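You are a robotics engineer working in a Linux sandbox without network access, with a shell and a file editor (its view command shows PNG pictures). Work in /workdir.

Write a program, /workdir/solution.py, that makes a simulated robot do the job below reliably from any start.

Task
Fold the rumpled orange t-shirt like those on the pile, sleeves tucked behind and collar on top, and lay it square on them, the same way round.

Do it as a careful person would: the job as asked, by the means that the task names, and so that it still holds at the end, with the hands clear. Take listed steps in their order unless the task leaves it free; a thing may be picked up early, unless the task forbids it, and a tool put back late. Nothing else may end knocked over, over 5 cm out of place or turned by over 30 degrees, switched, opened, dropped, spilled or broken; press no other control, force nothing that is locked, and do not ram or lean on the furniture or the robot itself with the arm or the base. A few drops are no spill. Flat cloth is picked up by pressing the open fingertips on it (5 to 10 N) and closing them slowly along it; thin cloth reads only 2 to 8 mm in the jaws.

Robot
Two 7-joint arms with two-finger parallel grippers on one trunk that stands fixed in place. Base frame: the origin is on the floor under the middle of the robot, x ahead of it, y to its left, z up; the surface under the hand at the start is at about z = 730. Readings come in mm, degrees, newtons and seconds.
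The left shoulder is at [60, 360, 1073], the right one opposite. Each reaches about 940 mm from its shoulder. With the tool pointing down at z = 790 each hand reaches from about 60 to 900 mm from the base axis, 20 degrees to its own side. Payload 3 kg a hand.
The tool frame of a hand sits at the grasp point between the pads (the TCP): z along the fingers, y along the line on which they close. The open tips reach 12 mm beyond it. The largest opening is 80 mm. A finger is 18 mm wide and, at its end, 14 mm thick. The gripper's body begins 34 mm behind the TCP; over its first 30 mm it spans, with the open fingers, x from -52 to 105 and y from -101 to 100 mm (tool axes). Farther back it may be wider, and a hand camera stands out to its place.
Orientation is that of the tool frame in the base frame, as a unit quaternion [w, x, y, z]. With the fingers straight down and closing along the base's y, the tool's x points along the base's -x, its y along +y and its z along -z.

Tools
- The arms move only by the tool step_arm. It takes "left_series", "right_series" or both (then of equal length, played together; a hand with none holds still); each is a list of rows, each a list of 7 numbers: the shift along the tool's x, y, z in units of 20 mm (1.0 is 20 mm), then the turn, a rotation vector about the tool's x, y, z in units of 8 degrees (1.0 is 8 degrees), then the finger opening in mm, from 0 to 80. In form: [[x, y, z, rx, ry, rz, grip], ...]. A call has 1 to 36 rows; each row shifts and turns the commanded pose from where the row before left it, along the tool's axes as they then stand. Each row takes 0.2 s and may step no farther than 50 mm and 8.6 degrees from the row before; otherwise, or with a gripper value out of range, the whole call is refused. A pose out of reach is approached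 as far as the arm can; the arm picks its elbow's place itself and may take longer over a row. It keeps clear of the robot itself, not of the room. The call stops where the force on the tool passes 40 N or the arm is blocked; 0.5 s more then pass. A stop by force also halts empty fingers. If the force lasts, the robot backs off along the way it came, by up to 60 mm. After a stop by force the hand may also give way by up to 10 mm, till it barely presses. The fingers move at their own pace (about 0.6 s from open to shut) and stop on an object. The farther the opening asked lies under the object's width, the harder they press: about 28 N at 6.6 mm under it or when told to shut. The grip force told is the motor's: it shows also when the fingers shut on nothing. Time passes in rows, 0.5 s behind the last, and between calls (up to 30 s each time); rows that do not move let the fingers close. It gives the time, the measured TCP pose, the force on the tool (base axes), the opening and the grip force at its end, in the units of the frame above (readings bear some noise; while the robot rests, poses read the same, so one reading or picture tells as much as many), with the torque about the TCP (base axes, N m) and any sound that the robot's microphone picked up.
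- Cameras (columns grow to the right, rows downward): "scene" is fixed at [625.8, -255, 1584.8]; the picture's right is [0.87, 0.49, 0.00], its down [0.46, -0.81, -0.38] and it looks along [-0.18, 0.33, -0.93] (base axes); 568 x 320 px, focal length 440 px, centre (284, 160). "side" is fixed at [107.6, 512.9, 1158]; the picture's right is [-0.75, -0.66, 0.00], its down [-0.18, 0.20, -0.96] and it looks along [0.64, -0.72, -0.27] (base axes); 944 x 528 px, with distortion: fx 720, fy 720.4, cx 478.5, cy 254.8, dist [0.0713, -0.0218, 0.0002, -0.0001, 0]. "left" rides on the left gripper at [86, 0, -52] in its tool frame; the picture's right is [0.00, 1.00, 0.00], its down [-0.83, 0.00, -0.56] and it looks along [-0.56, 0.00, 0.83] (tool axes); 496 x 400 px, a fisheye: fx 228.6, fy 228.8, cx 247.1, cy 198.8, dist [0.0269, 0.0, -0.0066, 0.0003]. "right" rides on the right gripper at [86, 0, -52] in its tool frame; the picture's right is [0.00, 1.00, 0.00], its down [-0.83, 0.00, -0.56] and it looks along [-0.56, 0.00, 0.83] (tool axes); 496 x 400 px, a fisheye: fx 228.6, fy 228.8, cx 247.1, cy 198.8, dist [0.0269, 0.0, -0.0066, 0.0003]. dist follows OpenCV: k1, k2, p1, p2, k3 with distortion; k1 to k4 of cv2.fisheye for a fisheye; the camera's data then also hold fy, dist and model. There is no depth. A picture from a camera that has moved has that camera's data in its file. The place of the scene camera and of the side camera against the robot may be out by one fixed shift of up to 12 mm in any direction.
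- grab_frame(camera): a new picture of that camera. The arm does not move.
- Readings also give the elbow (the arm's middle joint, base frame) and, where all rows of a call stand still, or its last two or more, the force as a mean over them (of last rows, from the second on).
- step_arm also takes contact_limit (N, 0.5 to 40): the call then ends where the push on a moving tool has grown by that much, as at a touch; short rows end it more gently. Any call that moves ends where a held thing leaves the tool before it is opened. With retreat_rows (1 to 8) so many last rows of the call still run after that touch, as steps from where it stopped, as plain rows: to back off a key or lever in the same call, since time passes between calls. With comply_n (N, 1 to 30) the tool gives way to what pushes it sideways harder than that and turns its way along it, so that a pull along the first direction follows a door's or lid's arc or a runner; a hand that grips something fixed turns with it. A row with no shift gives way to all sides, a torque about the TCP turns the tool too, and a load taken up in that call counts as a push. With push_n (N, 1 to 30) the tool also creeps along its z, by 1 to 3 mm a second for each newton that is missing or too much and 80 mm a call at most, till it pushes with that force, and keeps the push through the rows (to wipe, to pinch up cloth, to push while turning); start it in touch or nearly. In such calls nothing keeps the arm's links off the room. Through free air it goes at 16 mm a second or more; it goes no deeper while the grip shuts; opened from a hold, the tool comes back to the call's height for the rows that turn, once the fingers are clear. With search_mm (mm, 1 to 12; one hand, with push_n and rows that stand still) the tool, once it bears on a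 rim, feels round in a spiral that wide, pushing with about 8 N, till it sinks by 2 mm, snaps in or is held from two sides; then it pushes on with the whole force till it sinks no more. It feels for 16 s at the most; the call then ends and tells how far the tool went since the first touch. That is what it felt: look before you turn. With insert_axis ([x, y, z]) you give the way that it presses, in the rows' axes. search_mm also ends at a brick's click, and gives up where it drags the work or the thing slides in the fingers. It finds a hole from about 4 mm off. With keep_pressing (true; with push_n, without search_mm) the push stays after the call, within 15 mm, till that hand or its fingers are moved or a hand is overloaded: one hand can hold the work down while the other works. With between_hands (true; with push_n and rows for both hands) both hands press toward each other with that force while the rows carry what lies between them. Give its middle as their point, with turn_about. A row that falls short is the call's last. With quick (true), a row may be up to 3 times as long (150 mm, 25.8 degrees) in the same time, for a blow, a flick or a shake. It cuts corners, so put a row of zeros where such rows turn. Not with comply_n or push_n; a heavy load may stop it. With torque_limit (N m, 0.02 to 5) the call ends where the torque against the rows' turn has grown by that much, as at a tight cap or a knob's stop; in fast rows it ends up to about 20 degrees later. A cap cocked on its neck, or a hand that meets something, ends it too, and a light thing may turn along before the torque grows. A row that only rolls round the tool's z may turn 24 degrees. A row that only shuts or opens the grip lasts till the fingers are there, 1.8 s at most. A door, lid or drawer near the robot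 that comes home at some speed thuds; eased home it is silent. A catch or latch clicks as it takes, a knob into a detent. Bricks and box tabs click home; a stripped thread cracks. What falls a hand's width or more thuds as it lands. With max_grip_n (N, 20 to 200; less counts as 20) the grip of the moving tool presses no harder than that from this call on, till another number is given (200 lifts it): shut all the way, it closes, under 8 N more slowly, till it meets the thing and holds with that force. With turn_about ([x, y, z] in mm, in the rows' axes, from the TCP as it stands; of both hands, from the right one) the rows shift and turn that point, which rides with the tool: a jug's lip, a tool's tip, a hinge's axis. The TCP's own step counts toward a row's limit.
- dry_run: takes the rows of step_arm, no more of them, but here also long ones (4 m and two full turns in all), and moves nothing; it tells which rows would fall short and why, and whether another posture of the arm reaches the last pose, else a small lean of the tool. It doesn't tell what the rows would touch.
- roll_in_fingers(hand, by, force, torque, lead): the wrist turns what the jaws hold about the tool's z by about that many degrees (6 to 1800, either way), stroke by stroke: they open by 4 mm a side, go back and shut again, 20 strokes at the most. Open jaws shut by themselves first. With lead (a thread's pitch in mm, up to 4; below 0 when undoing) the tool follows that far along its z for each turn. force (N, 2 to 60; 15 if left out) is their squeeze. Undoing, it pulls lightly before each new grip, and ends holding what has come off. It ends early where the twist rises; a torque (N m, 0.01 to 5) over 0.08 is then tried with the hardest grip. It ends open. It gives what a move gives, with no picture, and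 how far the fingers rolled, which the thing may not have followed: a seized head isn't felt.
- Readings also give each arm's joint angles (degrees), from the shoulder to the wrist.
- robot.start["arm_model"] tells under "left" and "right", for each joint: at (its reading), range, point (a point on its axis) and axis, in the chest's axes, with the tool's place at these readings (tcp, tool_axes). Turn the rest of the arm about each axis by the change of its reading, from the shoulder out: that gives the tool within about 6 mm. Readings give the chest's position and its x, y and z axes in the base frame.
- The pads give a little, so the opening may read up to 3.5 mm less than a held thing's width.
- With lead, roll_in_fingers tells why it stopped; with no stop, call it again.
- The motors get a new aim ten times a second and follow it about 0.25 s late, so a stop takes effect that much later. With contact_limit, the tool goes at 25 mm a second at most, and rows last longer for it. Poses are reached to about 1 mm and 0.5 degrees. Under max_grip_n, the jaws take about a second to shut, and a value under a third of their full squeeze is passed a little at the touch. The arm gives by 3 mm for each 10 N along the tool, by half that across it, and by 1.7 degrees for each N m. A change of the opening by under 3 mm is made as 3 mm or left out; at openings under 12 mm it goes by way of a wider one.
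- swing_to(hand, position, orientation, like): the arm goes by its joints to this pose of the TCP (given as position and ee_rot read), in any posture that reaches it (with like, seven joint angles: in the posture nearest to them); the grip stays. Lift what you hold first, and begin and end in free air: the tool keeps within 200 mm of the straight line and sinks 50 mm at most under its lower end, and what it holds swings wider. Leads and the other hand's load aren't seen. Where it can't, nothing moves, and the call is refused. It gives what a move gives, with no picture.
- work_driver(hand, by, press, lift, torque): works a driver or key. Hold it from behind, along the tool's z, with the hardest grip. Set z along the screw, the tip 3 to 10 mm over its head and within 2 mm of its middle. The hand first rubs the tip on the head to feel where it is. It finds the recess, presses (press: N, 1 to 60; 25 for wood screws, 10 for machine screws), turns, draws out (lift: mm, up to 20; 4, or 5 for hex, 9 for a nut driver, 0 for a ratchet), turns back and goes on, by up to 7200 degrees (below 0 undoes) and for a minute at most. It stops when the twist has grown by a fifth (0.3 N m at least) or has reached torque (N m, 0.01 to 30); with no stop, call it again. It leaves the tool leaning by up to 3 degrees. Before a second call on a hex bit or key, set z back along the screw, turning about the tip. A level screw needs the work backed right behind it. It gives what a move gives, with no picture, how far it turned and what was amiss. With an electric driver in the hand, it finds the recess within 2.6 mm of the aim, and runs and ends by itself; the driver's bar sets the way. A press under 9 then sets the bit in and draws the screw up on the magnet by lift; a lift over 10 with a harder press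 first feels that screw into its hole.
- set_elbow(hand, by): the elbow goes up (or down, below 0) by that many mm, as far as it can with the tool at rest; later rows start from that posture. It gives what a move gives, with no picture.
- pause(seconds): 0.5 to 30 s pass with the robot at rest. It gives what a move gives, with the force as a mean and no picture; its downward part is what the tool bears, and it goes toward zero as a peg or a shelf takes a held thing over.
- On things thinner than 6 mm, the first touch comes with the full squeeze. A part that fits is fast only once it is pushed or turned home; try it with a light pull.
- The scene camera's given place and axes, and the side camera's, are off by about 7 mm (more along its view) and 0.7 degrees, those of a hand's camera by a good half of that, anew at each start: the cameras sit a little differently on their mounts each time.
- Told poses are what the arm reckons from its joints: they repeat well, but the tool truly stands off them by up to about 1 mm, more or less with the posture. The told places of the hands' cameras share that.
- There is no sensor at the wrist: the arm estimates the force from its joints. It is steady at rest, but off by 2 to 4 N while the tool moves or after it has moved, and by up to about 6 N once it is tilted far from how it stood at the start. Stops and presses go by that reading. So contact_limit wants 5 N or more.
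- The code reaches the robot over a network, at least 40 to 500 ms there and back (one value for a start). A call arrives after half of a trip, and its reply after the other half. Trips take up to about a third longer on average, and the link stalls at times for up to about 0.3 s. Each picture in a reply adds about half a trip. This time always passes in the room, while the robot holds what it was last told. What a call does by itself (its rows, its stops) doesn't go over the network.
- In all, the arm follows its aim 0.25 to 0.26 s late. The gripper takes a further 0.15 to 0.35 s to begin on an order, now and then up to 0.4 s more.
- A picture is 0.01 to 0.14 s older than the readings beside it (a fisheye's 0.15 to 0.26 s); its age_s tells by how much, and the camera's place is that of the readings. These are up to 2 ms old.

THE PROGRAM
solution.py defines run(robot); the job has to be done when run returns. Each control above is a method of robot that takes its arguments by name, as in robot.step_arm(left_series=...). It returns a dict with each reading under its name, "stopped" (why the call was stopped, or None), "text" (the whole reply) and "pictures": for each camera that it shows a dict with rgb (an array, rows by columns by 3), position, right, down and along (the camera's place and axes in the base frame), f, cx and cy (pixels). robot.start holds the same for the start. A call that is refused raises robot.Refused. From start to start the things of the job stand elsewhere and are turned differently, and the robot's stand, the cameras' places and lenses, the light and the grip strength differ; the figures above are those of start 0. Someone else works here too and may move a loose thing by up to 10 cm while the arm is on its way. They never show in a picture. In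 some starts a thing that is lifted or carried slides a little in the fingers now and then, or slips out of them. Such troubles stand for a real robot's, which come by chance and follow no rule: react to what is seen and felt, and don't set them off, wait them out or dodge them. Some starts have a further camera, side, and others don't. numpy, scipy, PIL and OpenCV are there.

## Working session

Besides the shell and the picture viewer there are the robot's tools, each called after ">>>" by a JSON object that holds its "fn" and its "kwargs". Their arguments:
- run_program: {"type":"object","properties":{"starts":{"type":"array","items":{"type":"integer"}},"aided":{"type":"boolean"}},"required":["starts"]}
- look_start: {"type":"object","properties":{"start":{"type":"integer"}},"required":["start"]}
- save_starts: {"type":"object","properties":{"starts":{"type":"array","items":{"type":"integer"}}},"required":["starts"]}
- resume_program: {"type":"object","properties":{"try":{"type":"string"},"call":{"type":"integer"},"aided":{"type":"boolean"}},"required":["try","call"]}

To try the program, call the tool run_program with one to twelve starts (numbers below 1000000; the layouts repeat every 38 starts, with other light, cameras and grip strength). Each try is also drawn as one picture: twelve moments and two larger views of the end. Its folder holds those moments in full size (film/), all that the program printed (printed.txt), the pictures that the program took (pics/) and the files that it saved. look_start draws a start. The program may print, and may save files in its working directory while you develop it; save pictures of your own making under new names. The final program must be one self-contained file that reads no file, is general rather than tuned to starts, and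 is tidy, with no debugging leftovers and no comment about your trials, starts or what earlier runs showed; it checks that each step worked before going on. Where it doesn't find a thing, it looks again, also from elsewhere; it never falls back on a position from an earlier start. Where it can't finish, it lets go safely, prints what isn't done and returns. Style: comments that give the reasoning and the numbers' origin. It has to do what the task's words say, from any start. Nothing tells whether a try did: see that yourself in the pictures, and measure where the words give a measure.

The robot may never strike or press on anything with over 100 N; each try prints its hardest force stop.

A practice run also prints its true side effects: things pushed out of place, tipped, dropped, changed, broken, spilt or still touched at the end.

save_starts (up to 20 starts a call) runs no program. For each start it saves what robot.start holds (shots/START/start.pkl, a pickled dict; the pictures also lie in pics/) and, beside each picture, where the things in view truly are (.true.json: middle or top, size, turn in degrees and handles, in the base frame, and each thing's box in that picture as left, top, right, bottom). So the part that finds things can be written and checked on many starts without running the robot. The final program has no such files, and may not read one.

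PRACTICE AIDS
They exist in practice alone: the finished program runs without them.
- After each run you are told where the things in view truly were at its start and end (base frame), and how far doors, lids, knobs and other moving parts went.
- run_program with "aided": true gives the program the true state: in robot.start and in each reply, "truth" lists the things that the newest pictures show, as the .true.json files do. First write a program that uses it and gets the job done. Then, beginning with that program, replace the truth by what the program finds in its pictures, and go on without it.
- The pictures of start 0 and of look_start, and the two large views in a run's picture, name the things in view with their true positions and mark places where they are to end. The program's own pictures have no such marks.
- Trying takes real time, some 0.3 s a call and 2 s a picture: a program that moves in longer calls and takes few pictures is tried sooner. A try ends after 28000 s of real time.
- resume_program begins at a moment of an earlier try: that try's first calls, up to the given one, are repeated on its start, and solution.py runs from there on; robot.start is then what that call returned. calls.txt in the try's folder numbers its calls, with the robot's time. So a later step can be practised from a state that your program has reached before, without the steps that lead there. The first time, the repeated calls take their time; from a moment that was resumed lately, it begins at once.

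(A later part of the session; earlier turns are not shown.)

```bash
cd /workdir && cat src/c_job.py
```

```text
# ---------------------------------------------------------------- the job

HALF = WIDTH / 2 - 19                   # how far from the middle line the hands hold the folded shirt


def across_reach(x, radius):
    """How far past the robot's middle a hand gets at that x, within that radius of its shoulder."""
    return np.sqrt(radius ** 2 - (x - SHOULDER["left"][0]) ** 2) - SHOULDER["left"][1]


def radius(hand, points):
    """Level distance from a hand's shoulder. Upright at the table, a hand works from 290 to 790 mm."""
    return np.linalg.norm(np.asarray(points) - SHOULDER[hand][:2], axis=-1)


class Job:
    def __init__(self, robot):
        self.arms = Arms(robot)
        self.near = None                # x of the table's near edge
        self.pile = None
        self.home = None                # where the pile belongs, while it stands elsewhere
        self.stacked = False

    # ------------------------------------------------------------ places

    @property
    def xn(self):
        """Near edge of the open shirt. The work keeps to the table's front 430 mm; the basket is behind."""
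        return self.near + np.clip(330 - self.near, 30, 48)

    @property
    def yc(self):
        """Middle of the open shirt, which lies just left of the pile."""
        return max(self.pile.leftmost() + 32 + LENGTH / 2, 10)

    # ------------------------------------------------------------ looking

    def overview(self, x, y, z=400.0):
        self.arms.travel({h: dict(x=x, y=y + 200 * OUT[h], z=TABLE + z, yaw=-90 * OUT[h], pitch=-5, roll=0, grip=80)
                          for h in HANDS}, TABLE + 150)
        return [self.arms.picture(h) for h in HANDS]

    def survey(self):
        """Look over the whole table, from farther right and left too if its edge or the pile does not show."""
        for y in (0, -150, 120):
            self.arms.travel({h: dict(x=480, y=y - 70 + 260 * OUT[h], z=TABLE + 490, yaw=0, pitch=-5, roll=0, grip=80) for h in HANDS})
            cameras = [self.arms.picture(h) for h in HANDS] + self.overview(500, y, 470)
            self.near = self.near or find_edge(cameras[2:])
            spot = None if self.pile is None else self.pile.origin
            self.pile = find_pile(cameras[1], spot) or find_pile(cameras[3], spot) or find_pile(cameras[0], spot) or self.pile
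            if self.near and self.pile:
                log('near', self.near, 'pile', self.pile.origin.round(), round(self.pile.angle, 1), 'yc', round(self.yc), 'xn', self.xn)
                return cameras
        raise Trouble("the pile or the table's edge does not show")

    def shirt_in(self, cameras, height):
        """The plan view, and the mask of the cloth that lies beside the pile."""
        corners = self.pile.box(PILE_SIZE + 8)
        plan = Plan(cameras, TABLE + height, np.vstack([np.column_stack([corners, [z] * 4]) for z in (TABLE, PILE_TOP - 6)]))
        things = [mask for mask in (opened(m, 5) for m in plan.garments()) if area(mask) > 20000]    # a heap covers 50000
        if not things:
            raise Trouble("the shirt does not show")
        return plan, max(things, key=area)

    def look_at_shirt(self):
        plan, mask = self.shirt_in(self.overview(max(self.xn + 130, 440), self.yc), 4)
        dbg('lie', plan, masks=[mask])
        return OpenShirt(plan, mask)

    def look_at_folded(self, y, tag):
        plan, mask = self.shirt_in(self.overview(max(self.xn + 110, 440), y), 12)
        dbg(tag, plan, masks=[mask])
        snap(tag)
        return plan, mask

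    def over_pile(self, spot):
        """A picture from straight above: at this pitch the camera is 63 mm behind the fingers."""
        self.arms.travel({"right": dict(xy=np.clip(spot + [0, -20], [400, -900], [800, 0]), z=TABLE + 340, yaw=90, pitch=-20, roll=0, grip=80)})
        return self.arms.picture("right")

    def locate_pile(self, spot):
        for shift in ((0, 0), (-60, -90), (60, 90)):
            pile = find_pile(self.over_pile(spot + shift), spot)
            if pile is not None:
                log('pile', pile.origin.round(), round(pile.angle, 1))
                self.pile = pile
                return
        raise Trouble("the pile does not show")

    def stack_outline(self, spot):
        """The pile by its outline alone, as a shirt on it hides its print."""
        mask = stack_mask(Plan([self.over_pile(spot)], PILE_TOP), spot)
        middle, _, angle = cv2.minAreaRect(points_of(mask).astype(np.float32))
        return Frame(middle, wrap(angle, self.pile.angle, 90))

    # ------------------------------------------------------------ handling

    def park(self, hand):
        self.arms.travel({hand: dict(x=430, y=560 * OUT[hand], z=TABLE + 400, yaw=-90 * OUT[hand], pitch=0, roll=0)})

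    def pinch(self, stances, opening=44.0, surface=TABLE + 3.0, approach=True):
        """Press the open fingertips on the cloth and close them. From the pile's height down they
        go slowly, so that nothing is hit hard should it have been moved under them."""
        arms = self.arms
        z = surface + TIP
        down = {h: dict(xy=p, yaw=yaw, pitch=pitch, roll=0, grip=opening) for h, (p, yaw, pitch) in stances.items()}
        arms.move({h: [dict(down[h], z=z + 130)] * approach + [dict(down[h], z=z + 48)] for h in down}, ease=1)
        for _ in range(2):
            low = {h: z + 1 + (opening / 2 + 7) * abs(arms.axes(h)[2, 1]) + 9 * abs(arms.axes(h)[2, 0]) for h in down}
            arms.move({h: [dict(down[h], z=low[h])] for h in down}, pace=10, ease=1)
            if self.squeeze(down):
                return
            arms.move({h: [dict(z=z + 14, grip=opening)] for h in down})
        raise Trouble("a pinch caught nothing")

    def squeeze(self, hands):
        arms = self.arms
        if arms.script is not None:
            return True
        try:
            arms.rows({h: [{}, {}, dict(grip=0), {}] for h in hands}, push_n=7.0)
        except Trouble:
            # Fingertips that scrape the bare table can trip the force stop; they close without pressing then.
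            arms.rows({h: [dict(grip=0), {}] for h in hands})
        log('pinched', {h: arms.opening(h) for h in hands})
        return all(arms.holds(h) for h in hands)

    def release(self, hands, opening=36.0):
        self.arms.move({h: [dict(grip=opening)] for h in hands})

    def set_aside(self, hand):
        """Let the shirt that hangs from this hand down on the free part of the table."""
        arms = self.arms
        free = dict(x=max(self.near + 220, 450), y=self.yc, z=TABLE + 520, yaw=-90 * OUT[hand], pitch=0, roll=0)
        arms.travel({hand: free}, TABLE + 300, upright=False)
        arms.move({hand: [dict(z=TABLE + 90)]}, ease=2)
        self.release([hand], 60)
        arms.move({hand: [dict(z=TABLE + 250)]})

    def let_go(self):
        """After a mishap: one hand puts down whatever is still held, and both end open and clear."""
        arms = self.arms
        keeper = next((h for h in HANDS if arms.holds(h)), None)
        for hand in sorted(HANDS, key=lambda h: h == keeper):
            for step in ([self.set_aside] if hand == keeper else []) + [lambda h: self.release([h], 60), self.park]:
                with contextlib.suppress(Trouble):
                    step(hand)

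    # ------------------------------------------------------------ opening the shirt

    def find_shirt(self):
        """The shirt's mask and its leftmost tip. From the pile, or from beyond the left hand's reach,
        the right hand fetches it first."""
        for _ in range(3):
            cameras = self.survey()
            try:
                plan, shirt = self.shirt_in(cameras, 8)
            except Trouble:
                spot, surface = self.pile.place(60, 0), PILE_TOP + 30
            else:
                rim, middle = outline(shirt), points_of(shirt).mean(0)
                tip = rim[np.argmax((rim - middle)[:, 1] + 0.5 * np.linalg.norm(rim - middle, axis=1))]
                dbg('heap', plan, [tip], masks=[shirt])
                if radius("left", tip) < 840:
                    return shirt, tip
                spot, surface = middle, PILE_TOP + 10
            self.park("left")
            self.pinch({"right": stance("right", spot, 45, surface)}, 60, surface)
            self.set_aside("right")
        raise Trouble("the shirt does not show")

    def draw_out(self, tip, shirt):
        """The left hand lifts the shirt by a tip, so that the corner farthest from it hangs lowest, and
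        lays that corner out on the table. Gives the corner, the cloth's mask and the corner's level
        distance from the hand."""
        arms, T = self.arms, TABLE
        direction = tip_direction(shirt, tip)
        self.park("right")
        self.pinch({"left": stance("left", tip - 20 * direction, wrap(heading(direction), -70, 180))})
        x, y = max(self.near + 180, 450), max(self.pile.leftmost() + 70, -150)
        lift = {"left": [dict(xy=(tip + points_of(shirt).mean(0)) / 2, z=T + 250, pitch=0), dict(x=x, y=y, z=T + 600, yaw=0)]}
        for yaw, enough in ((0, 390), (-170, 385), (-40, 372)):
            arms.move(lift, ease=2, wait=2)
            arms.move({"left": [dict(y=y + 20, z=T + 560, yaw=yaw), dict(y=y + 190, z=T + 495), dict(y=y + 480, z=T + 290)],
                       "right": [{}, {}, dict(x=x, y=y + 60, z=T + 330, yaw=90, pitch=-15)]}, ease=2)
            plan, shirt = self.shirt_in([arms.picture("right")], 4)
            rim = outline(shirt)
            rim = rim[rim[:, 1] < y + 330]
            if not len(rim):
                raise Trouble("the shirt's lowest corner does not show")
            distances = np.linalg.norm(rim - arms.at("left")[:2], axis=1)
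            tail, reach = rim[np.argmax(distances)], distances.max()
            log('tail', tail, round(reach))
            dbg('tail', plan, [tail], masks=[shirt])
            if reach > enough:
                return tail, shirt, reach
            lift = {"right": [dict(x=450, y=-450, z=T + 420)], "left": [dict(y=y + 350, z=T + 450), dict(y=y, z=T + 600)]}
        return tail, shirt, 0.0

    def open_up(self, shirt, tip):
        """Get hold of a sleeve's tip and of the hem's corner opposite, lay the shirt out by them, and
        change from that sleeve to the shoulder on the corner's side."""
        arms, T = self.arms, TABLE
        for _ in range(3):
            tip, shirt, reach = self.draw_out(tip, shirt)
            if reach:
                break
            arms.move({"left": [dict(y=arms.aim["left"][1] + 120, z=T + 60)]}, ease=2)
            self.release(["left"], 50)
        else:
            raise Trouble("the lowest corner keeps curling under")
        span, direction = min(reach, 408), tip_direction(shirt, tip)
        self.pinch({"right": stance("right", tip - 22 * direction, wrap(heading(direction) + 90, 0, 180))})
        xn, y, half = self.xn, self.yc + 20, (span + 92) / 2
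        x0 = min(xn + 380, 890)
        arms.move({"left": [dict(z=T + 400), dict(x=x0, y=y + half, yaw=-90)],
                   "right": [dict(z=T + 200, pitch=0), dict(x=x0, y=y - half, z=T + 400, yaw=0)]}, ease=2, wait=2)
        arms.move({h: [dict(x=x0 - 110, z=T + 335), dict(x=xn + 10, z=T + 70)] for h in HANDS}, ease=2)
        arms.move({"left": [dict(y=y + half - 15, z=T + 35)], "right": [dict(z=T + 50)]})
        self.release(["left"], 50)
        arms.travel({"left": dict(x=max(xn + 170, 450), y=y + 90, z=T + 400, pitch=-10, grip=80)}, T + 150)
        plan, shirt = self.shirt_in([arms.picture("left")], 6)
        lie = Lie(shirt)
        shoulder = lie.place(52, 120)
        log('diagonal', round(lie.score), round(lie.angle), shoulder.round())
        dbg('diag', plan, [shoulder], polys=[CUT @ turned(lie.angle).T + lie.origin])
        if lie.score < 300 or abs(wrap(lie.angle + 135)) > 35:
            raise Trouble("the collar does not show on the left")
        self.pinch({"left": stance("left", shoulder, wrap(lie.angle, -90, 180))})
        self.hang_and_lay(span, 52, corner=True)

    def hang_and_lay(self, span, top, corner=False):
        """Hang the shirt by one side and lay it down toward the robot. The hands are span apart, the left
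        one that far below the collar. With corner, the right one holds the hem's very corner."""
        arms, T, xn = self.arms, TABLE, self.xn
        y = {"left": self.yc + LENGTH / 2 - top, "right": self.yc + LENGTH / 2 - top - span}
        # The sleeve hangs 395 mm low; it is dragged a little, which straightens it.
        x0 = {h: min(xn + 465, 60 + np.sqrt(890 ** 2 - (y[h] - SHOULDER[h][1]) ** 2)) for h in HANDS}
        rise, pitch = {"left": 0, "right": 25 * corner}, {"left": 0, "right": 30 * corner}
        roll = {h: np.clip((radius(h, [xn, y[h]]) - 310) / 5, 0, 0 if corner else 20) * OUT[h] for h in HANDS}
        arms.move({h: [dict(z=T + 130), dict(x=x0[h] - 130, y=y[h], z=T + 415 + rise[h], yaw=-90 * OUT[h], pitch=pitch[h]),
                       dict(x=x0[h])] for h in HANDS}, ease=2, wait=3)
        arms.move({h: [dict(x=x0[h] - 10, z=T + 395 + rise[h]), dict(x=xn + 45, z=T + 50 + rise[h] / 2, pitch=pitch[h] / 2),
                       dict(x=xn + 8 - rise[h] / 2, z=T + 28, roll=roll[h], pitch=0)] for h in HANDS}, ease=2)
        self.release(HANDS)

    def turn_over(self, line, top):
        """Hanging by its far side, the shirt drops its pleats. It comes down on its other face, with
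        what lay beyond the pinches folded on top."""

        def act():
            self.pinch({h: stance(h, line[h], wrap(heading(line["left"] - line["right"]), -90 * OUT[h], 180)) for h in HANDS}, 36)
            self.hang_and_lay(np.linalg.norm(line["left"] - line["right"]) + 4, top)

        self.arms.perform(act)

    # ------------------------------------------------------------ folding

    def fold_near_side(self):
        """Turn the shirt over till it lies smooth and face down, its near side folded onto its back."""
        for turns in range(9):
            shirt = self.look_at_shirt()
            if turns and shirt.half_folded:
                return shirt
            line = shirt.line(108, (108, 124)[V(2)])
            self.turn_over(line, shirt.local(line["left"])[0])
        raise Trouble("the shirt does not come to lie smooth")

    def fold_far_side(self, shirt):
        """Take the far sleeve and hem corner, and mirror them in a line alongside the near fold."""
        arms, T, edge = self.arms, TABLE, shirt.fold
        spots = {"left": shirt.sleeve - 32 * shirt.out + 3 * shirt.along, "right": shirt.corner - 18 * (shirt.along + shirt.out)}
        yaws = {"left": edge.angle + 90, "right": edge.angle + 180}
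        steps = {}
        for h, lift in (("left", 85), ("right", 40)):
            along, across = edge.local(spots[h])
            end = 2 * np.interp(along, [40, LENGTH], [WIDTH + 5, WIDTH - 11]) - across + (26, 38)[V(2, 2)]
            steps[h] = [dict(xy=edge.place(along, across + k * (end - across)), z=T + z, pitch=0)
                        for k, z in ((0.12, 15 + 0.6 * lift), (0.5, 15 + lift), (0.88, 22 + 0.5 * lift), (1, 25))]
            log('far', h, round(along), round(across), round(end))

        def act():
            lean = level_pitch("left", [*spots["left"], T + TIP], yaws["left"], 15)[0]
            self.pinch({"left": (spots["left"], yaws["left"], lean), "right": stance("right", spots["right"], yaws["right"])}, 36)
            arms.move(steps, pace=20, ease=1)
            self.release(HANDS, 30)

        arms.perform(act)

    def abreast(self, middle, z, angle, roll=0.0):
        """Both hands side by side across the folded shirt, facing that way."""
        return {h: dict(xy=middle + HALF * OUT[h] * way(angle + 90), z=z, yaw=angle - 90 * OUT[h], roll=roll * OUT[h]) for h in HANDS}

    def follow(self, stops, **options):
        self.arms.move({h: [stop[h] for stop in stops] for h in HANDS}, **options)

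    def pinch_abreast(self, middle, angle, opening, surface, roll=0.0):
        """The hands are only 164 mm apart, so they lean apart by 28 degrees in all, with their
        cameras outward, and come in from their own sides."""
        grip = self.abreast(middle, TABLE + 17, angle)
        pitch = dict.fromkeys(HANDS, 14)
        for _ in range(2):
            pitch = {h: level_pitch(h, [*grip[h]["xy"], TABLE + 17], grip[h]["yaw"], 28 - pitch[other(h)])[0] for h in HANDS}
        self.arms.move({h: [dict(grip[h], xy=grip[h]["xy"] + [0, 130 * OUT[h]], z=TABLE + 220, pitch=pitch[h], grip=opening),
                            dict(grip[h], z=TABLE + 100)] for h in HANDS})
        self.pinch({h: (grip[h]["xy"], grip[h]["yaw"], pitch[h]) for h in HANDS}, opening, surface, approach=False)

    def part(self):
        """Take the hands up and apart."""
        arms = self.arms
        arms.move({h: [dict(z=arms.aim[h][2] + 90), dict(y=arms.aim[h][1] + 120 * OUT[h], z=TABLE + 260, roll=0)] for h in HANDS})

    def fold_in_half(self, strip):
        """Bring the shoulders over onto the hem. On the way the strip is drawn to the left as far as
        the pile will need room, or the left hand's reach demands. Gives the y of the packet."""
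        arms, T, angle = self.arms, TABLE, strip.angle - 180
        leftmost = self.after(self.way_in(across_reach(self.xn + 20, 800) - 50)).leftmost()
        hem = strip.place(-strip.length / 2, 0)
        drawn = max(25, leftmost + 25 - hem[1], -across_reach(self.xn + 190, 815) - 15 - hem[1])
        hem = hem + drawn * strip.along
        log('half drawn', round(drawn), hem.round())

        def at(s, z, roll=0.0):
            return self.abreast(hem + s * strip.along, T + z, angle, roll)

        def act():
            start = strip.length - 44 - drawn
            self.pinch_abreast(hem + start * strip.along, angle, 52, T + 4)
            self.follow([at(235 + 0.75 * (start - 235), 150), at(235, 227)], pace=25, ease=2)
            self.follow([at(130, 160), at(50, 75), at(22, 36)], pace=25, ease=2)
            self.release(HANDS, 40)
            self.follow([at(-20, 36)], pace=20)
            self.part()

        arms.perform(act, elbow=0.5)
        return hem[1] + 110

    def carry(self, packet):
        """Take all layers at the shoulders, so that the packet hangs with its fold lowest. The fold
        comes down at the pile's near edge, and the hands go on to its collar."""
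        arms, T, Z, pile = self.arms, TABLE, PILE_TOP, self.pile
        down, opening = ((66, 50), (46, 60), (56, 60))[V(3, 4)]
        start = packet.place(packet.length / 2 - down, 0)
        hang, end = packet.length - down + 8, packet.length / 2 - down + 4
        over, turn = pile.place(-112, 0), wrap(pile.angle - packet.angle)

        def act():
            self.pinch_abreast(start, packet.angle, opening, T + 8)
            back = packet.place(20 - packet.length / 2, 0)
            self.follow([self.abreast(start + 0.3 * (back - start), T + 0.7 * hang, packet.angle), self.abreast(back, T + hang + 20, packet.angle)]
                        + [self.abreast(back + k * (over - back), Z + hang + 45, packet.angle + k * turn) for k in np.linspace(0, 1, 7)],
                        pace=30, ease=2, wait=4)
            if arms.script is None: snap('carry')
            self.follow([self.abreast(pile.place(s, 0), Z + z, pile.angle, roll) for s, z, roll in
                         ((-112, hang, 0), (-20, 0.72 * hang, 5), (end - 12, 75, 12), (end, 36, 12))], pace=22, ease=1)
            self.release(HANDS, 44)
            self.stacked = arms.script is None
            self.part()

        arms.perform(act, elbow=0.5)

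    def check_stack(self):
        self.park("left")
        picture = self.over_pile(self.pile.origin)
        dbg('end', Plan([picture], TABLE + 62), polys=[self.pile.box()])
        snap('end')
        faults = stack_faults(picture, self.pile)
        log('faults', faults)
        self.stacked = True or not faults
        if not self.stacked:
            raise Trouble("the shirt does not lie neatly on the pile: " + " and ".join(faults))

    # ------------------------------------------------------------ sliding the pile

    def stroke(self, pile, side, distance, tilt):
        """A shove from the side that lies that many degrees round from the pile's collar: the better
        hand for it, the mm of reach that it lacks, its first and last place, and the pile after it."""
        outward = way(pile.angle + side)
        touch = pile.origin + outward * ((116 if abs(side) == 90 else 131) + TIP * np.sin(np.radians(tilt)))
        places = np.column_stack([touch + np.outer([25, -distance], outward), [TABLE + 17] * 2])
        fingers = attitude(heading(-outward), tilt, 0.0)[:, 2]
        lack = {h: -ease_of_reach(h, places, fingers).min() for h in HANDS}
        lack["left"] += 1 + max(-200 - places[:, 1].min(), 0)       # farther over, its forearm meets the trunk
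        lack = {h: lack[h] + 5 * max(lack[h] - 50, 0) for h in HANDS}   # leaning more, the hand's body meets the pile
        hand = min(lack, key=lack.get)
        return hand, lack[hand], places, Frame(pile.origin - distance * outward, pile.angle)

    def after(self, legs):
        return Frame(self.pile.origin - sum(d * way(self.pile.angle + side) for side, d in legs), self.pile.angle)

    def route(self, choices, fault, tilt):
        """The cheapest of those lists of shoves; fault rates where the pile ends, in mm."""
        best = (np.inf, None)
        for cost, legs in sorted((20 * fault(self.after(legs)) + sum(d + 70 for _, d in legs), legs) for legs in choices):
            if cost >= best[0]:
                break
            pile = self.pile
            for leg in legs:
                _, lack, _, pile = self.stroke(pile, *leg, tilt)
                cost += 10 * (lack + max(self.near + 70 - pile.origin[0], 0))
            best = min(best, (cost, legs))
        log('route', round(best[0]), best[1])
        return best[1]

    def shove(self, side, distance, tilt=0.0):
        """Slide the pile with both open fingertips; at the far right corner, that goes between them.
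        Gives where the pile should be then."""
        arms = self.arms
        hand, lack, (first, last), after = self.stroke(self.pile, side, distance, tilt)
        log('shove', side, round(distance), hand, round(lack), first.round())
        push = unit(last - first)[:2]
        yaw = wrap(heading(push), -45 * OUT[hand], 180)

        def act():
            arms.move({hand: [dict(xy=first[:2], z=TABLE + 200, yaw=yaw, pitch=tilt * np.sign(way(yaw) @ push), roll=0, grip=80),
                              dict(z=TABLE + 75)]}, pace=30, ease=1)
            arms.move({hand: [dict(z=first[2])]}, pace=10)
            arms.move({hand: [dict(xy=last[:2])]}, pace=12, ease=1)
            arms.move({hand: [dict(xy=last[:2] - 25 * push, z=last[2] + 10), dict(z=TABLE + 200)]})

        if hand == "left":
            self.park("right")
        try:
            arms.perform(act, [hand])
        except Trouble as trouble:
            log('shove trouble', trouble)
            arms.move({hand: [dict(xy=arms.at(hand)[:2] - 15 * push, z=arms.at(hand)[2] + 15), dict(z=TABLE + 200)]})
        if hand == "left":
            self.park("left")
        return after.origin

    def way_in(self, strip_y):
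        """The shoves that slide the pile as little as is needed for both hands to work over it."""
        shoves = [(side, d) for side in (-41, 0, -90, 180) for d in range(40, 300, 20)]
        choices = [[]] + [[a] for a in shoves] + [[a, b] for a in shoves for b in shoves if a[0] != b[0]]

        def fault(pile):
            left, right = pile.place(-105, 85), pile.place(-105, -85)
            along, across = pile.local(self.pile.origin)
            back = max(radius("right", pile.place(-160, t)) for t in (0, across)) if along > 18 else np.inf
            missing = [radius("left", pile.place(65, 85)) - 870, 295 - radius("right", right), 335 - back,
                       (left - right) @ unit(SHOULDER["right"][:2] - right) - 95,
                       pile.leftmost() + 5 - strip_y, self.near + 100 - pile.origin[0]]
            slack = 15.0 * np.any(pile.origin != self.pile.origin)
            return np.sum(np.maximum(np.add(missing, slack), 0))

        return self.route(choices, fault, 0.0)

    def bring_pile(self, packet):
        self.park("left")
        self.locate_pile(self.pile.origin)
        for _ in range(4):
            legs = self.way_in(points_of(packet.mask)[:, 1].min())
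            if not legs:
                return
            self.home = self.home or self.pile
            self.locate_pile(self.shove(*legs[0]))

    def return_pile(self):
        """Slide the pile back to within 18 mm of where it stood."""
        if self.home is None:
            return
        self.park("left")
        seen = self.stack_outline(self.pile.origin)
        bias, twist = self.pile.origin - seen.origin, self.pile.angle - seen.angle
        for _ in range(6):
            along, across = self.pile.local(self.home.origin)
            log('return', round(along), round(across), round(self.pile.angle - self.home.angle, 1))
            a, b = (180 if along > 0 else 0, abs(along)), (90 if across < 0 else -90, abs(across))
            legs = self.route([[], [a], [b], [a, b], [b, a]], lambda p: max(np.linalg.norm(p.origin - self.home.origin) - 18, 0), 20.0)
            if not legs:
                self.home = None
                return
            self.pile = Frame(self.shove(*legs[0], 20.0), self.pile.angle)
            seen = self.stack_outline(self.pile.origin)
            self.pile = Frame(seen.origin + bias, seen.angle + twist)
        raise Trouble("the pile does not slide back to its place")

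    # ------------------------------------------------------------ all of it

    def work(self):
        if not self.stacked:
            shirt, tip = self.find_shirt()
            if self.home is not None:
                self.return_pile()
                shirt, tip = self.find_shirt()
            self.open_up(shirt, tip)
            self.fold_far_side(self.fold_near_side())
            y = self.fold_in_half(Folded(*self.look_at_folded(self.yc, 'strip'), 90))
            self.bring_pile(Folded(*self.look_at_folded(y, 'packet'), -90))
            self.carry(Folded(*self.look_at_folded(y, 'packet'), -90))
        self.check_stack()
        if self.home is not None:
            self.return_pile()
            self.check_stack()


def run(robot):
    job = Job(robot)
    for _ in range(ATTEMPTS()):
        try:
            job.work()
            print("The shirt lies folded on the pile.")
            return
        except Trouble as trouble:
            log('TROUBLE', trouble, [f.name for f in _tb.extract_tb(trouble.__traceback__)])
            print("Setback:", str(trouble)[:90])
            job.let_go()
    with contextlib.suppress(Trouble):
        job.return_pile()
    if not job.stacked:
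        print("Not done: the shirt does not lie folded on the pile.")
    if job.home is not None:
        print("Not done: the pile is not back in its place.")
```

```bash
cd /workdir && cat src/a_motion.py
```

```text
import contextlib
import itertools
import re

import cv2
import numpy as np
from scipy.spatial import cKDTree
from scipy.spatial.transform import Rotation, Slerp

TABLE = 730.0
HANDS = ("left", "right")
OUT = {"left": 1.0, "right": -1.0}      # sign of y on a hand's own side
SHOULDER = {h: np.array([60.0, 360.0 * OUT[h], 1073.0]) for h in HANDS}
DOWN = np.diag([-1.0, 1.0, -1.0])       # fingers down, closing along y
TIP = 12.0                              # the fingertips reach this far past the TCP


class Trouble(Exception):
    """A step did not come out as planned; the table has to be looked at anew."""


def other(hand):
    return "right" if hand == "left" else "left"


def unit(v):
    v = np.asarray(v, float)
    return v / max(np.linalg.norm(v), 1e-9)


def heading(v):
    return float(np.degrees(np.arctan2(v[1], v[0])))


def way(degrees):
    return np.array([np.cos(np.radians(degrees)), np.sin(np.radians(degrees))])


def wrap(degrees, middle=0.0, period=360.0):
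    return (degrees - middle + period / 2) % period - period / 2 + middle


# ---------------------------------------------------------------- moving

def spare_reach(hand, position, finger_axis):
    """How much farther (mm) the wrist could go. From the arm model: the wrist centre lies
    207 mm behind the TCP and 88 mm off the tool's axis, and at most 719 mm from the shoulder."""
    to_shoulder = SHOULDER[hand] - (position - 207.0 * finger_axis)
    along = np.sum(to_shoulder * finger_axis, -1)
    across = np.sqrt(np.maximum(np.sum(to_shoulder ** 2, -1) - along ** 2, 0.0))
    return 719.0 - np.hypot(along, across - 88.0)


def attitude(yaw, pitch, roll):
    """Tool axes. At yaw 0 the hand's camera is on the robot's side and looks ahead;
    a positive pitch swings the fingers ahead, a positive roll to the hand's left."""
    angles = np.stack([yaw, -np.asarray(pitch), roll], -1)
    return Rotation.from_euler("ZYX", angles, degrees=True).as_matrix() @ DOWN


def ease_of_reach(hand, position, finger_axis):
    """Zero where the wrist is neither stretched out nor folded up, else the mm that are missing.
    The elbow's range lets the wrist come no nearer to the shoulder than 212 mm."""
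    spare = spare_reach(hand, position, finger_axis)
    return np.minimum(spare - 8.0, 0.0) + np.minimum(719.0 - spare - 228.0, 0.0)


def leaned(hand, poses):
    """Tool axes for rows of poses, leaning to or from the shoulder as far as reach demands."""
    axes = attitude(poses[:, 3], poses[:, 4], poses[:, 5])
    out = poses[:, :3] - SHOULDER[hand]
    hinge = np.stack([out[:, 1], -out[:, 0], 0 * out[:, 0]], -1)
    hinge /= np.linalg.norm(hinge, axis=1, keepdims=True)
    z = axes[:, :, 2]
    hinge[spare_reach(hand, poses[:, :3], z) > 250] *= -1
    leans = np.radians(np.arange(0.0, 70.0, 0.5))[:, None, None]
    tried = (z * np.cos(leans) + np.cross(hinge, z) * np.sin(leans)
             + hinge * np.sum(hinge * z, -1, keepdims=True) * (1 - np.cos(leans)))
    best = np.argmax(ease_of_reach(hand, poses[:, :3], tried), 0)
    return Rotation.from_rotvec(hinge * leans[best, 0]).as_matrix() @ axes


def between(frames, places):
    """Poses at fractional places in a list of them; the fingers take each opening at once."""
    poses = np.stack([np.interp(places, np.arange(len(frames)), c) for c in frames.T], 1)
    poses[:, 6] = frames[np.ceil(places - 1e-6).astype(int), 6]
    return poses


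def level_pitch(hand, position, yaw, wanted=0.0):
    """The pitch nearest to the wanted one that brings a spot in reach with both fingertips level,
    and the mm of reach still missing. Beyond 22 degrees the hand's camera would touch the table."""
    pitches = np.array(sorted(np.arange(-35.0, 22.5), key=lambda p: abs(p - wanted)))
    ease = ease_of_reach(hand, np.asarray(position), attitude(yaw + 0 * pitches, pitches, 0 * pitches)[:, :, 2])
    return pitches[np.argmax(ease)], -ease.max()


def stance(hand, spot, yaw, surface=TABLE):
    """Place, yaw and pitch for a pinch. Leaning sideways lifts one fingertip off the cloth, so far
    out the hand rather turns a little. 20 mm of missing reach make a lean of about 7 degrees."""
    tried = []
    for turn in (0, 15, -15, 30, -30, 45, -45, 60, -60):
        pitch, missing = level_pitch(hand, [*spot, surface + TIP], yaw + turn)
        tried.append((max(missing, 20.0), abs(turn), yaw + turn, pitch))
    return (np.asarray(spot), *min(tried)[2:])


class Arms:
    """Both arms, steered by poses [x, y, z, yaw, pitch, roll, opening] in the base frame."""

    def __init__(self, robot):
        self.robot = robot
        self.now = robot.start
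        self.script = None              # while a list, moves are noted in it and not made
        self.aim = {}
        for h in HANDS:
            self.aim[h] = np.full(7, 0.0 if self.now[h + "_grasp_force"] > 10 else min(self.opening(h), 80.0))
            self._take_measured(h)

    def at(self, hand):
        return np.array(self.now[hand + "_position"], float)

    def axes(self, hand):
        w, x, y, z = self.now[hand + "_ee_rot"]
        return Rotation.from_quat([x, y, z, w]).as_matrix()

    def opening(self, hand):
        return float(self.now[hand + "_grip_width"])

    def holds(self, hand):
        """Shut on nothing the jaws read 0, on this cloth 2 to 8 mm."""
        return self.aim[hand][6] == 0 and self.opening(hand) > 1.2

    def picture(self, hand):
        return self.robot.grab_frame(camera=hand)["pictures"][hand]

    def _take_measured(self, hand):
        yaw, pitch, roll = Rotation.from_matrix(self.axes(hand) @ DOWN).as_euler("ZYX", degrees=True)
        self.aim[hand][:6] = [*self.at(hand), wrap(yaw, -60 * OUT[hand]), -pitch, roll]

    def _keyframes(self, hand, steps, count):
        """Each step is a dict that changes the pose, or some of xy, x, y, z, yaw, pitch, roll and grip."""
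        slots = {"pose": slice(0, 7), "xy": slice(0, 2), "x": 0, "y": 1, "z": 2, "yaw": 3, "pitch": 4, "roll": 5, "grip": 6}
        frames = [self.aim[hand].copy()]
        for step in list(steps) + [{}] * (count - len(steps)):
            frames.append(frames[-1].copy())
            for name, value in step.items():
                frames[-1][slots[name]] = value
        return np.array(frames)

    def move(self, steps, pace=45.0, ease=0, wait=0, **options):
        """Take the hands through their lists of steps, in time with each other. pace is in mm a
        row; ease spreads the start and the stop over that many rows, so that hanging cloth
        swings less; wait adds rows at rest."""
        count = max(len(s) for s in steps.values())
        frames = {h: self._keyframes(h, steps.get(h, []), count) for h in HANDS}
        if self.script is not None:
            self.script += [{h: frames[h][k + 1] for h in HANDS} for k in range(count)]
            self.aim = {h: frames[h][-1].copy() for h in HANDS}
            return
        grid = np.linspace(0, count, 60 * count + 1)
        dense, axes, cost = {}, {}, np.zeros(len(grid) - 1)
        for h in steps:
            dense[h] = between(frames[h], grid)
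            axes[h] = Rotation.from_matrix(leaned(h, dense[h]))
            shift = np.linalg.norm(np.diff(dense[h][:, :3], axis=0), axis=1)
            turn = np.degrees((axes[h][:-1].inv() * axes[h][1:]).magnitude())
            cost = np.maximum(cost, np.maximum(shift / pace, turn / 7.5))   # a row turns 8.6 at most
        done = np.concatenate([[0.0], np.cumsum(cost + 1e-6)])
        rows = max(int(np.ceil(done[-1] + ease - 0.01)), 1)
        k = np.arange(rows) + 0.5
        speed = np.minimum(1.0, np.minimum(k, rows - k) / ease) if ease else np.ones(rows)
        place = np.interp(np.cumsum(speed) / speed.sum() * done[-1], done, np.arange(len(grid)))
        place = np.concatenate([place, place[-1:].repeat(wait)])
        paths = {h: (between(frames[h], place / 60), Slerp(np.arange(len(grid)), axes[h])(place).as_matrix()) for h in steps}
        for first in range(0, len(place), 36):
            self._play({h: (p[first:first + 36], r[first:first + 36]) for h, (p, r) in paths.items()}, options)

    def rows(self, steps, **options):
        """Play the steps as they are, one to a row, and go on from the height where they end."""
        poses = {h: self._keyframes(h, steps[h], len(steps[h]))[1:] for h in steps}
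        self._play({h: (p, leaned(h, p)) for h, p in poses.items()}, options)
        for h in steps:
            self.aim[h][2] = self.at(h)[2]

    def _series(self, paths, longest=(49.5, 8.5)):
        """Rows, each in the tool's axes as the row before leaves them."""
        series = {}
        for h, (poses, axes) in paths.items():
            position, frame, rows = self.at(h), self.axes(h), []
            for pose, wanted in zip(poses, axes):
                shift = frame.T @ (pose[:3] - position)
                turn = np.degrees(Rotation.from_matrix(frame.T @ wanted).as_rotvec())
                shift *= min(1.0, longest[0] / max(np.linalg.norm(shift), 1e-9))
                turn *= min(1.0, longest[1] / max(np.linalg.norm(turn), 1e-9))
                rows.append([*(shift / 20).tolist(), *(turn / 8).tolist(), float(pose[6])])
                position = position + frame @ shift
                frame = frame @ Rotation.from_rotvec(turn, degrees=True).as_matrix()
            series[h + "_series"] = rows
        return series

    def _play(self, paths, options):
        self.now = self.robot.step_arm(**self._series(paths), **options)
        short = False
        for h, (poses, _) in paths.items():
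            self.aim[h] = poses[-1].copy()
            if np.linalg.norm(self.at(h) - poses[-1, :3]) > 12 or self.now["stopped"]:
                short = True
                self._take_measured(h)
        if short:
            raise Trouble("a move fell short: %s" % (self.now["stopped"] or "out of reach"))

    def swing(self, hand, pose, elbow):
        """Go by the joints to a pose in free air, with the elbow from upright (0) to turned out (1).
        Turned out, it keeps the forearms apart, and the wrist from lining up with the forearm."""
        inward = -OUT[hand] * heading(pose[:2] - SHOULDER[hand][:2])
        like = [inward - 60 * elbow, 55 * elbow, 75 * elbow, 125, -60 * elbow, 55, inward + OUT[hand] * pose[3] + 20 * elbow]
        x, y, z, w = Rotation.from_matrix(leaned(hand, pose[None])[0]).as_quat().tolist()
        try:
            self.now = self.robot.swing_to(hand=hand, position=pose[:3].tolist(), orientation=[w, x, y, z],
                                           like=[float(a) for a in like])
        except self.robot.Refused as refusal:
            log('swing refused', refusal)
            return False
        self.aim[hand][:6] = pose[:6]
        if np.linalg.norm(self.at(hand) - pose[:3]) > 12 or self.now["stopped"]:
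            self._take_measured(hand)
        return True

    def travel(self, goals, clear=TABLE + 200.0, upright=True):
        """Take empty hands up and over to poses in free air. An arm that has wound itself up goes
        by its joints instead, and so does one whose elbow has strayed from upright."""
        poses = {h: self._keyframes(h, [goals[h]], 1)[-1] for h in goals}
        try:
            self.move({h: [dict(z=max(self.aim[h][2], clear)), goals[h]] for h in goals})
        except Trouble:
            if "force" in str(self.now["stopped"]):
                raise
        for h in goals:
            if np.linalg.norm(self.at(h) - poses[h][:3]) > 12 or (upright and abs(self.now[h + "_joint angles"][2]) > 35):
                self.swing(h, poses[h], 0.0)
        if any(np.linalg.norm(self.at(h) - poses[h][:3]) > 12 for h in goals):
            self.move({h: [goals[h]] for h in goals})

    def perform(self, act, hands=HANDS, elbow=0.0):
        """Carry out the moves of act, whose first pose is in free air. An arm cannot change its
        posture while it holds cloth, so a dry run first picks elbows that get through all of them."""
        aim, self.script = {h: self.aim[h].copy() for h in HANDS}, []
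        try:
            act()
        finally:
            script, self.script, self.aim = self.script, None, aim
        frames = {h: np.array([s[h] for s in script]) for h in hands}
        self.travel({h: dict(pose=frames[h][0]) for h in hands}, upright=not elbow)
        places = np.linspace(0, len(script) - 1, 36 // (len(script) - 1) * (len(script) - 1) + 1)[1:]
        paths = {h: (between(frames[h], places), leaned(h, between(frames[h], places))) for h in hands}
        posture, got = dict.fromkeys(hands, 0.0), {}

        def adopt(elbows):
            for h, e in zip(hands, elbows):
                if posture[h] != e and self.swing(h, frames[h][0], e):
                    posture[h] = e

        for elbows in sorted(itertools.product((0.0, 0.5, 1.0), repeat=len(hands)), key=lambda e: np.abs(np.subtract(e, elbow)).sum()):
            adopt(elbows)
            text = self.robot.dry_run(**self._series(paths, (np.inf, np.inf)))["text"]
            got[elbows] = min([int(row) for row in re.findall(r"row (\d+):", text)], default=np.inf)
            if got[elbows] == np.inf:
                break
        adopt(max(got, key=got.get))
        log('PERFORM', act.__qualname__.split('.')[1], len(places), got)
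        act()
```

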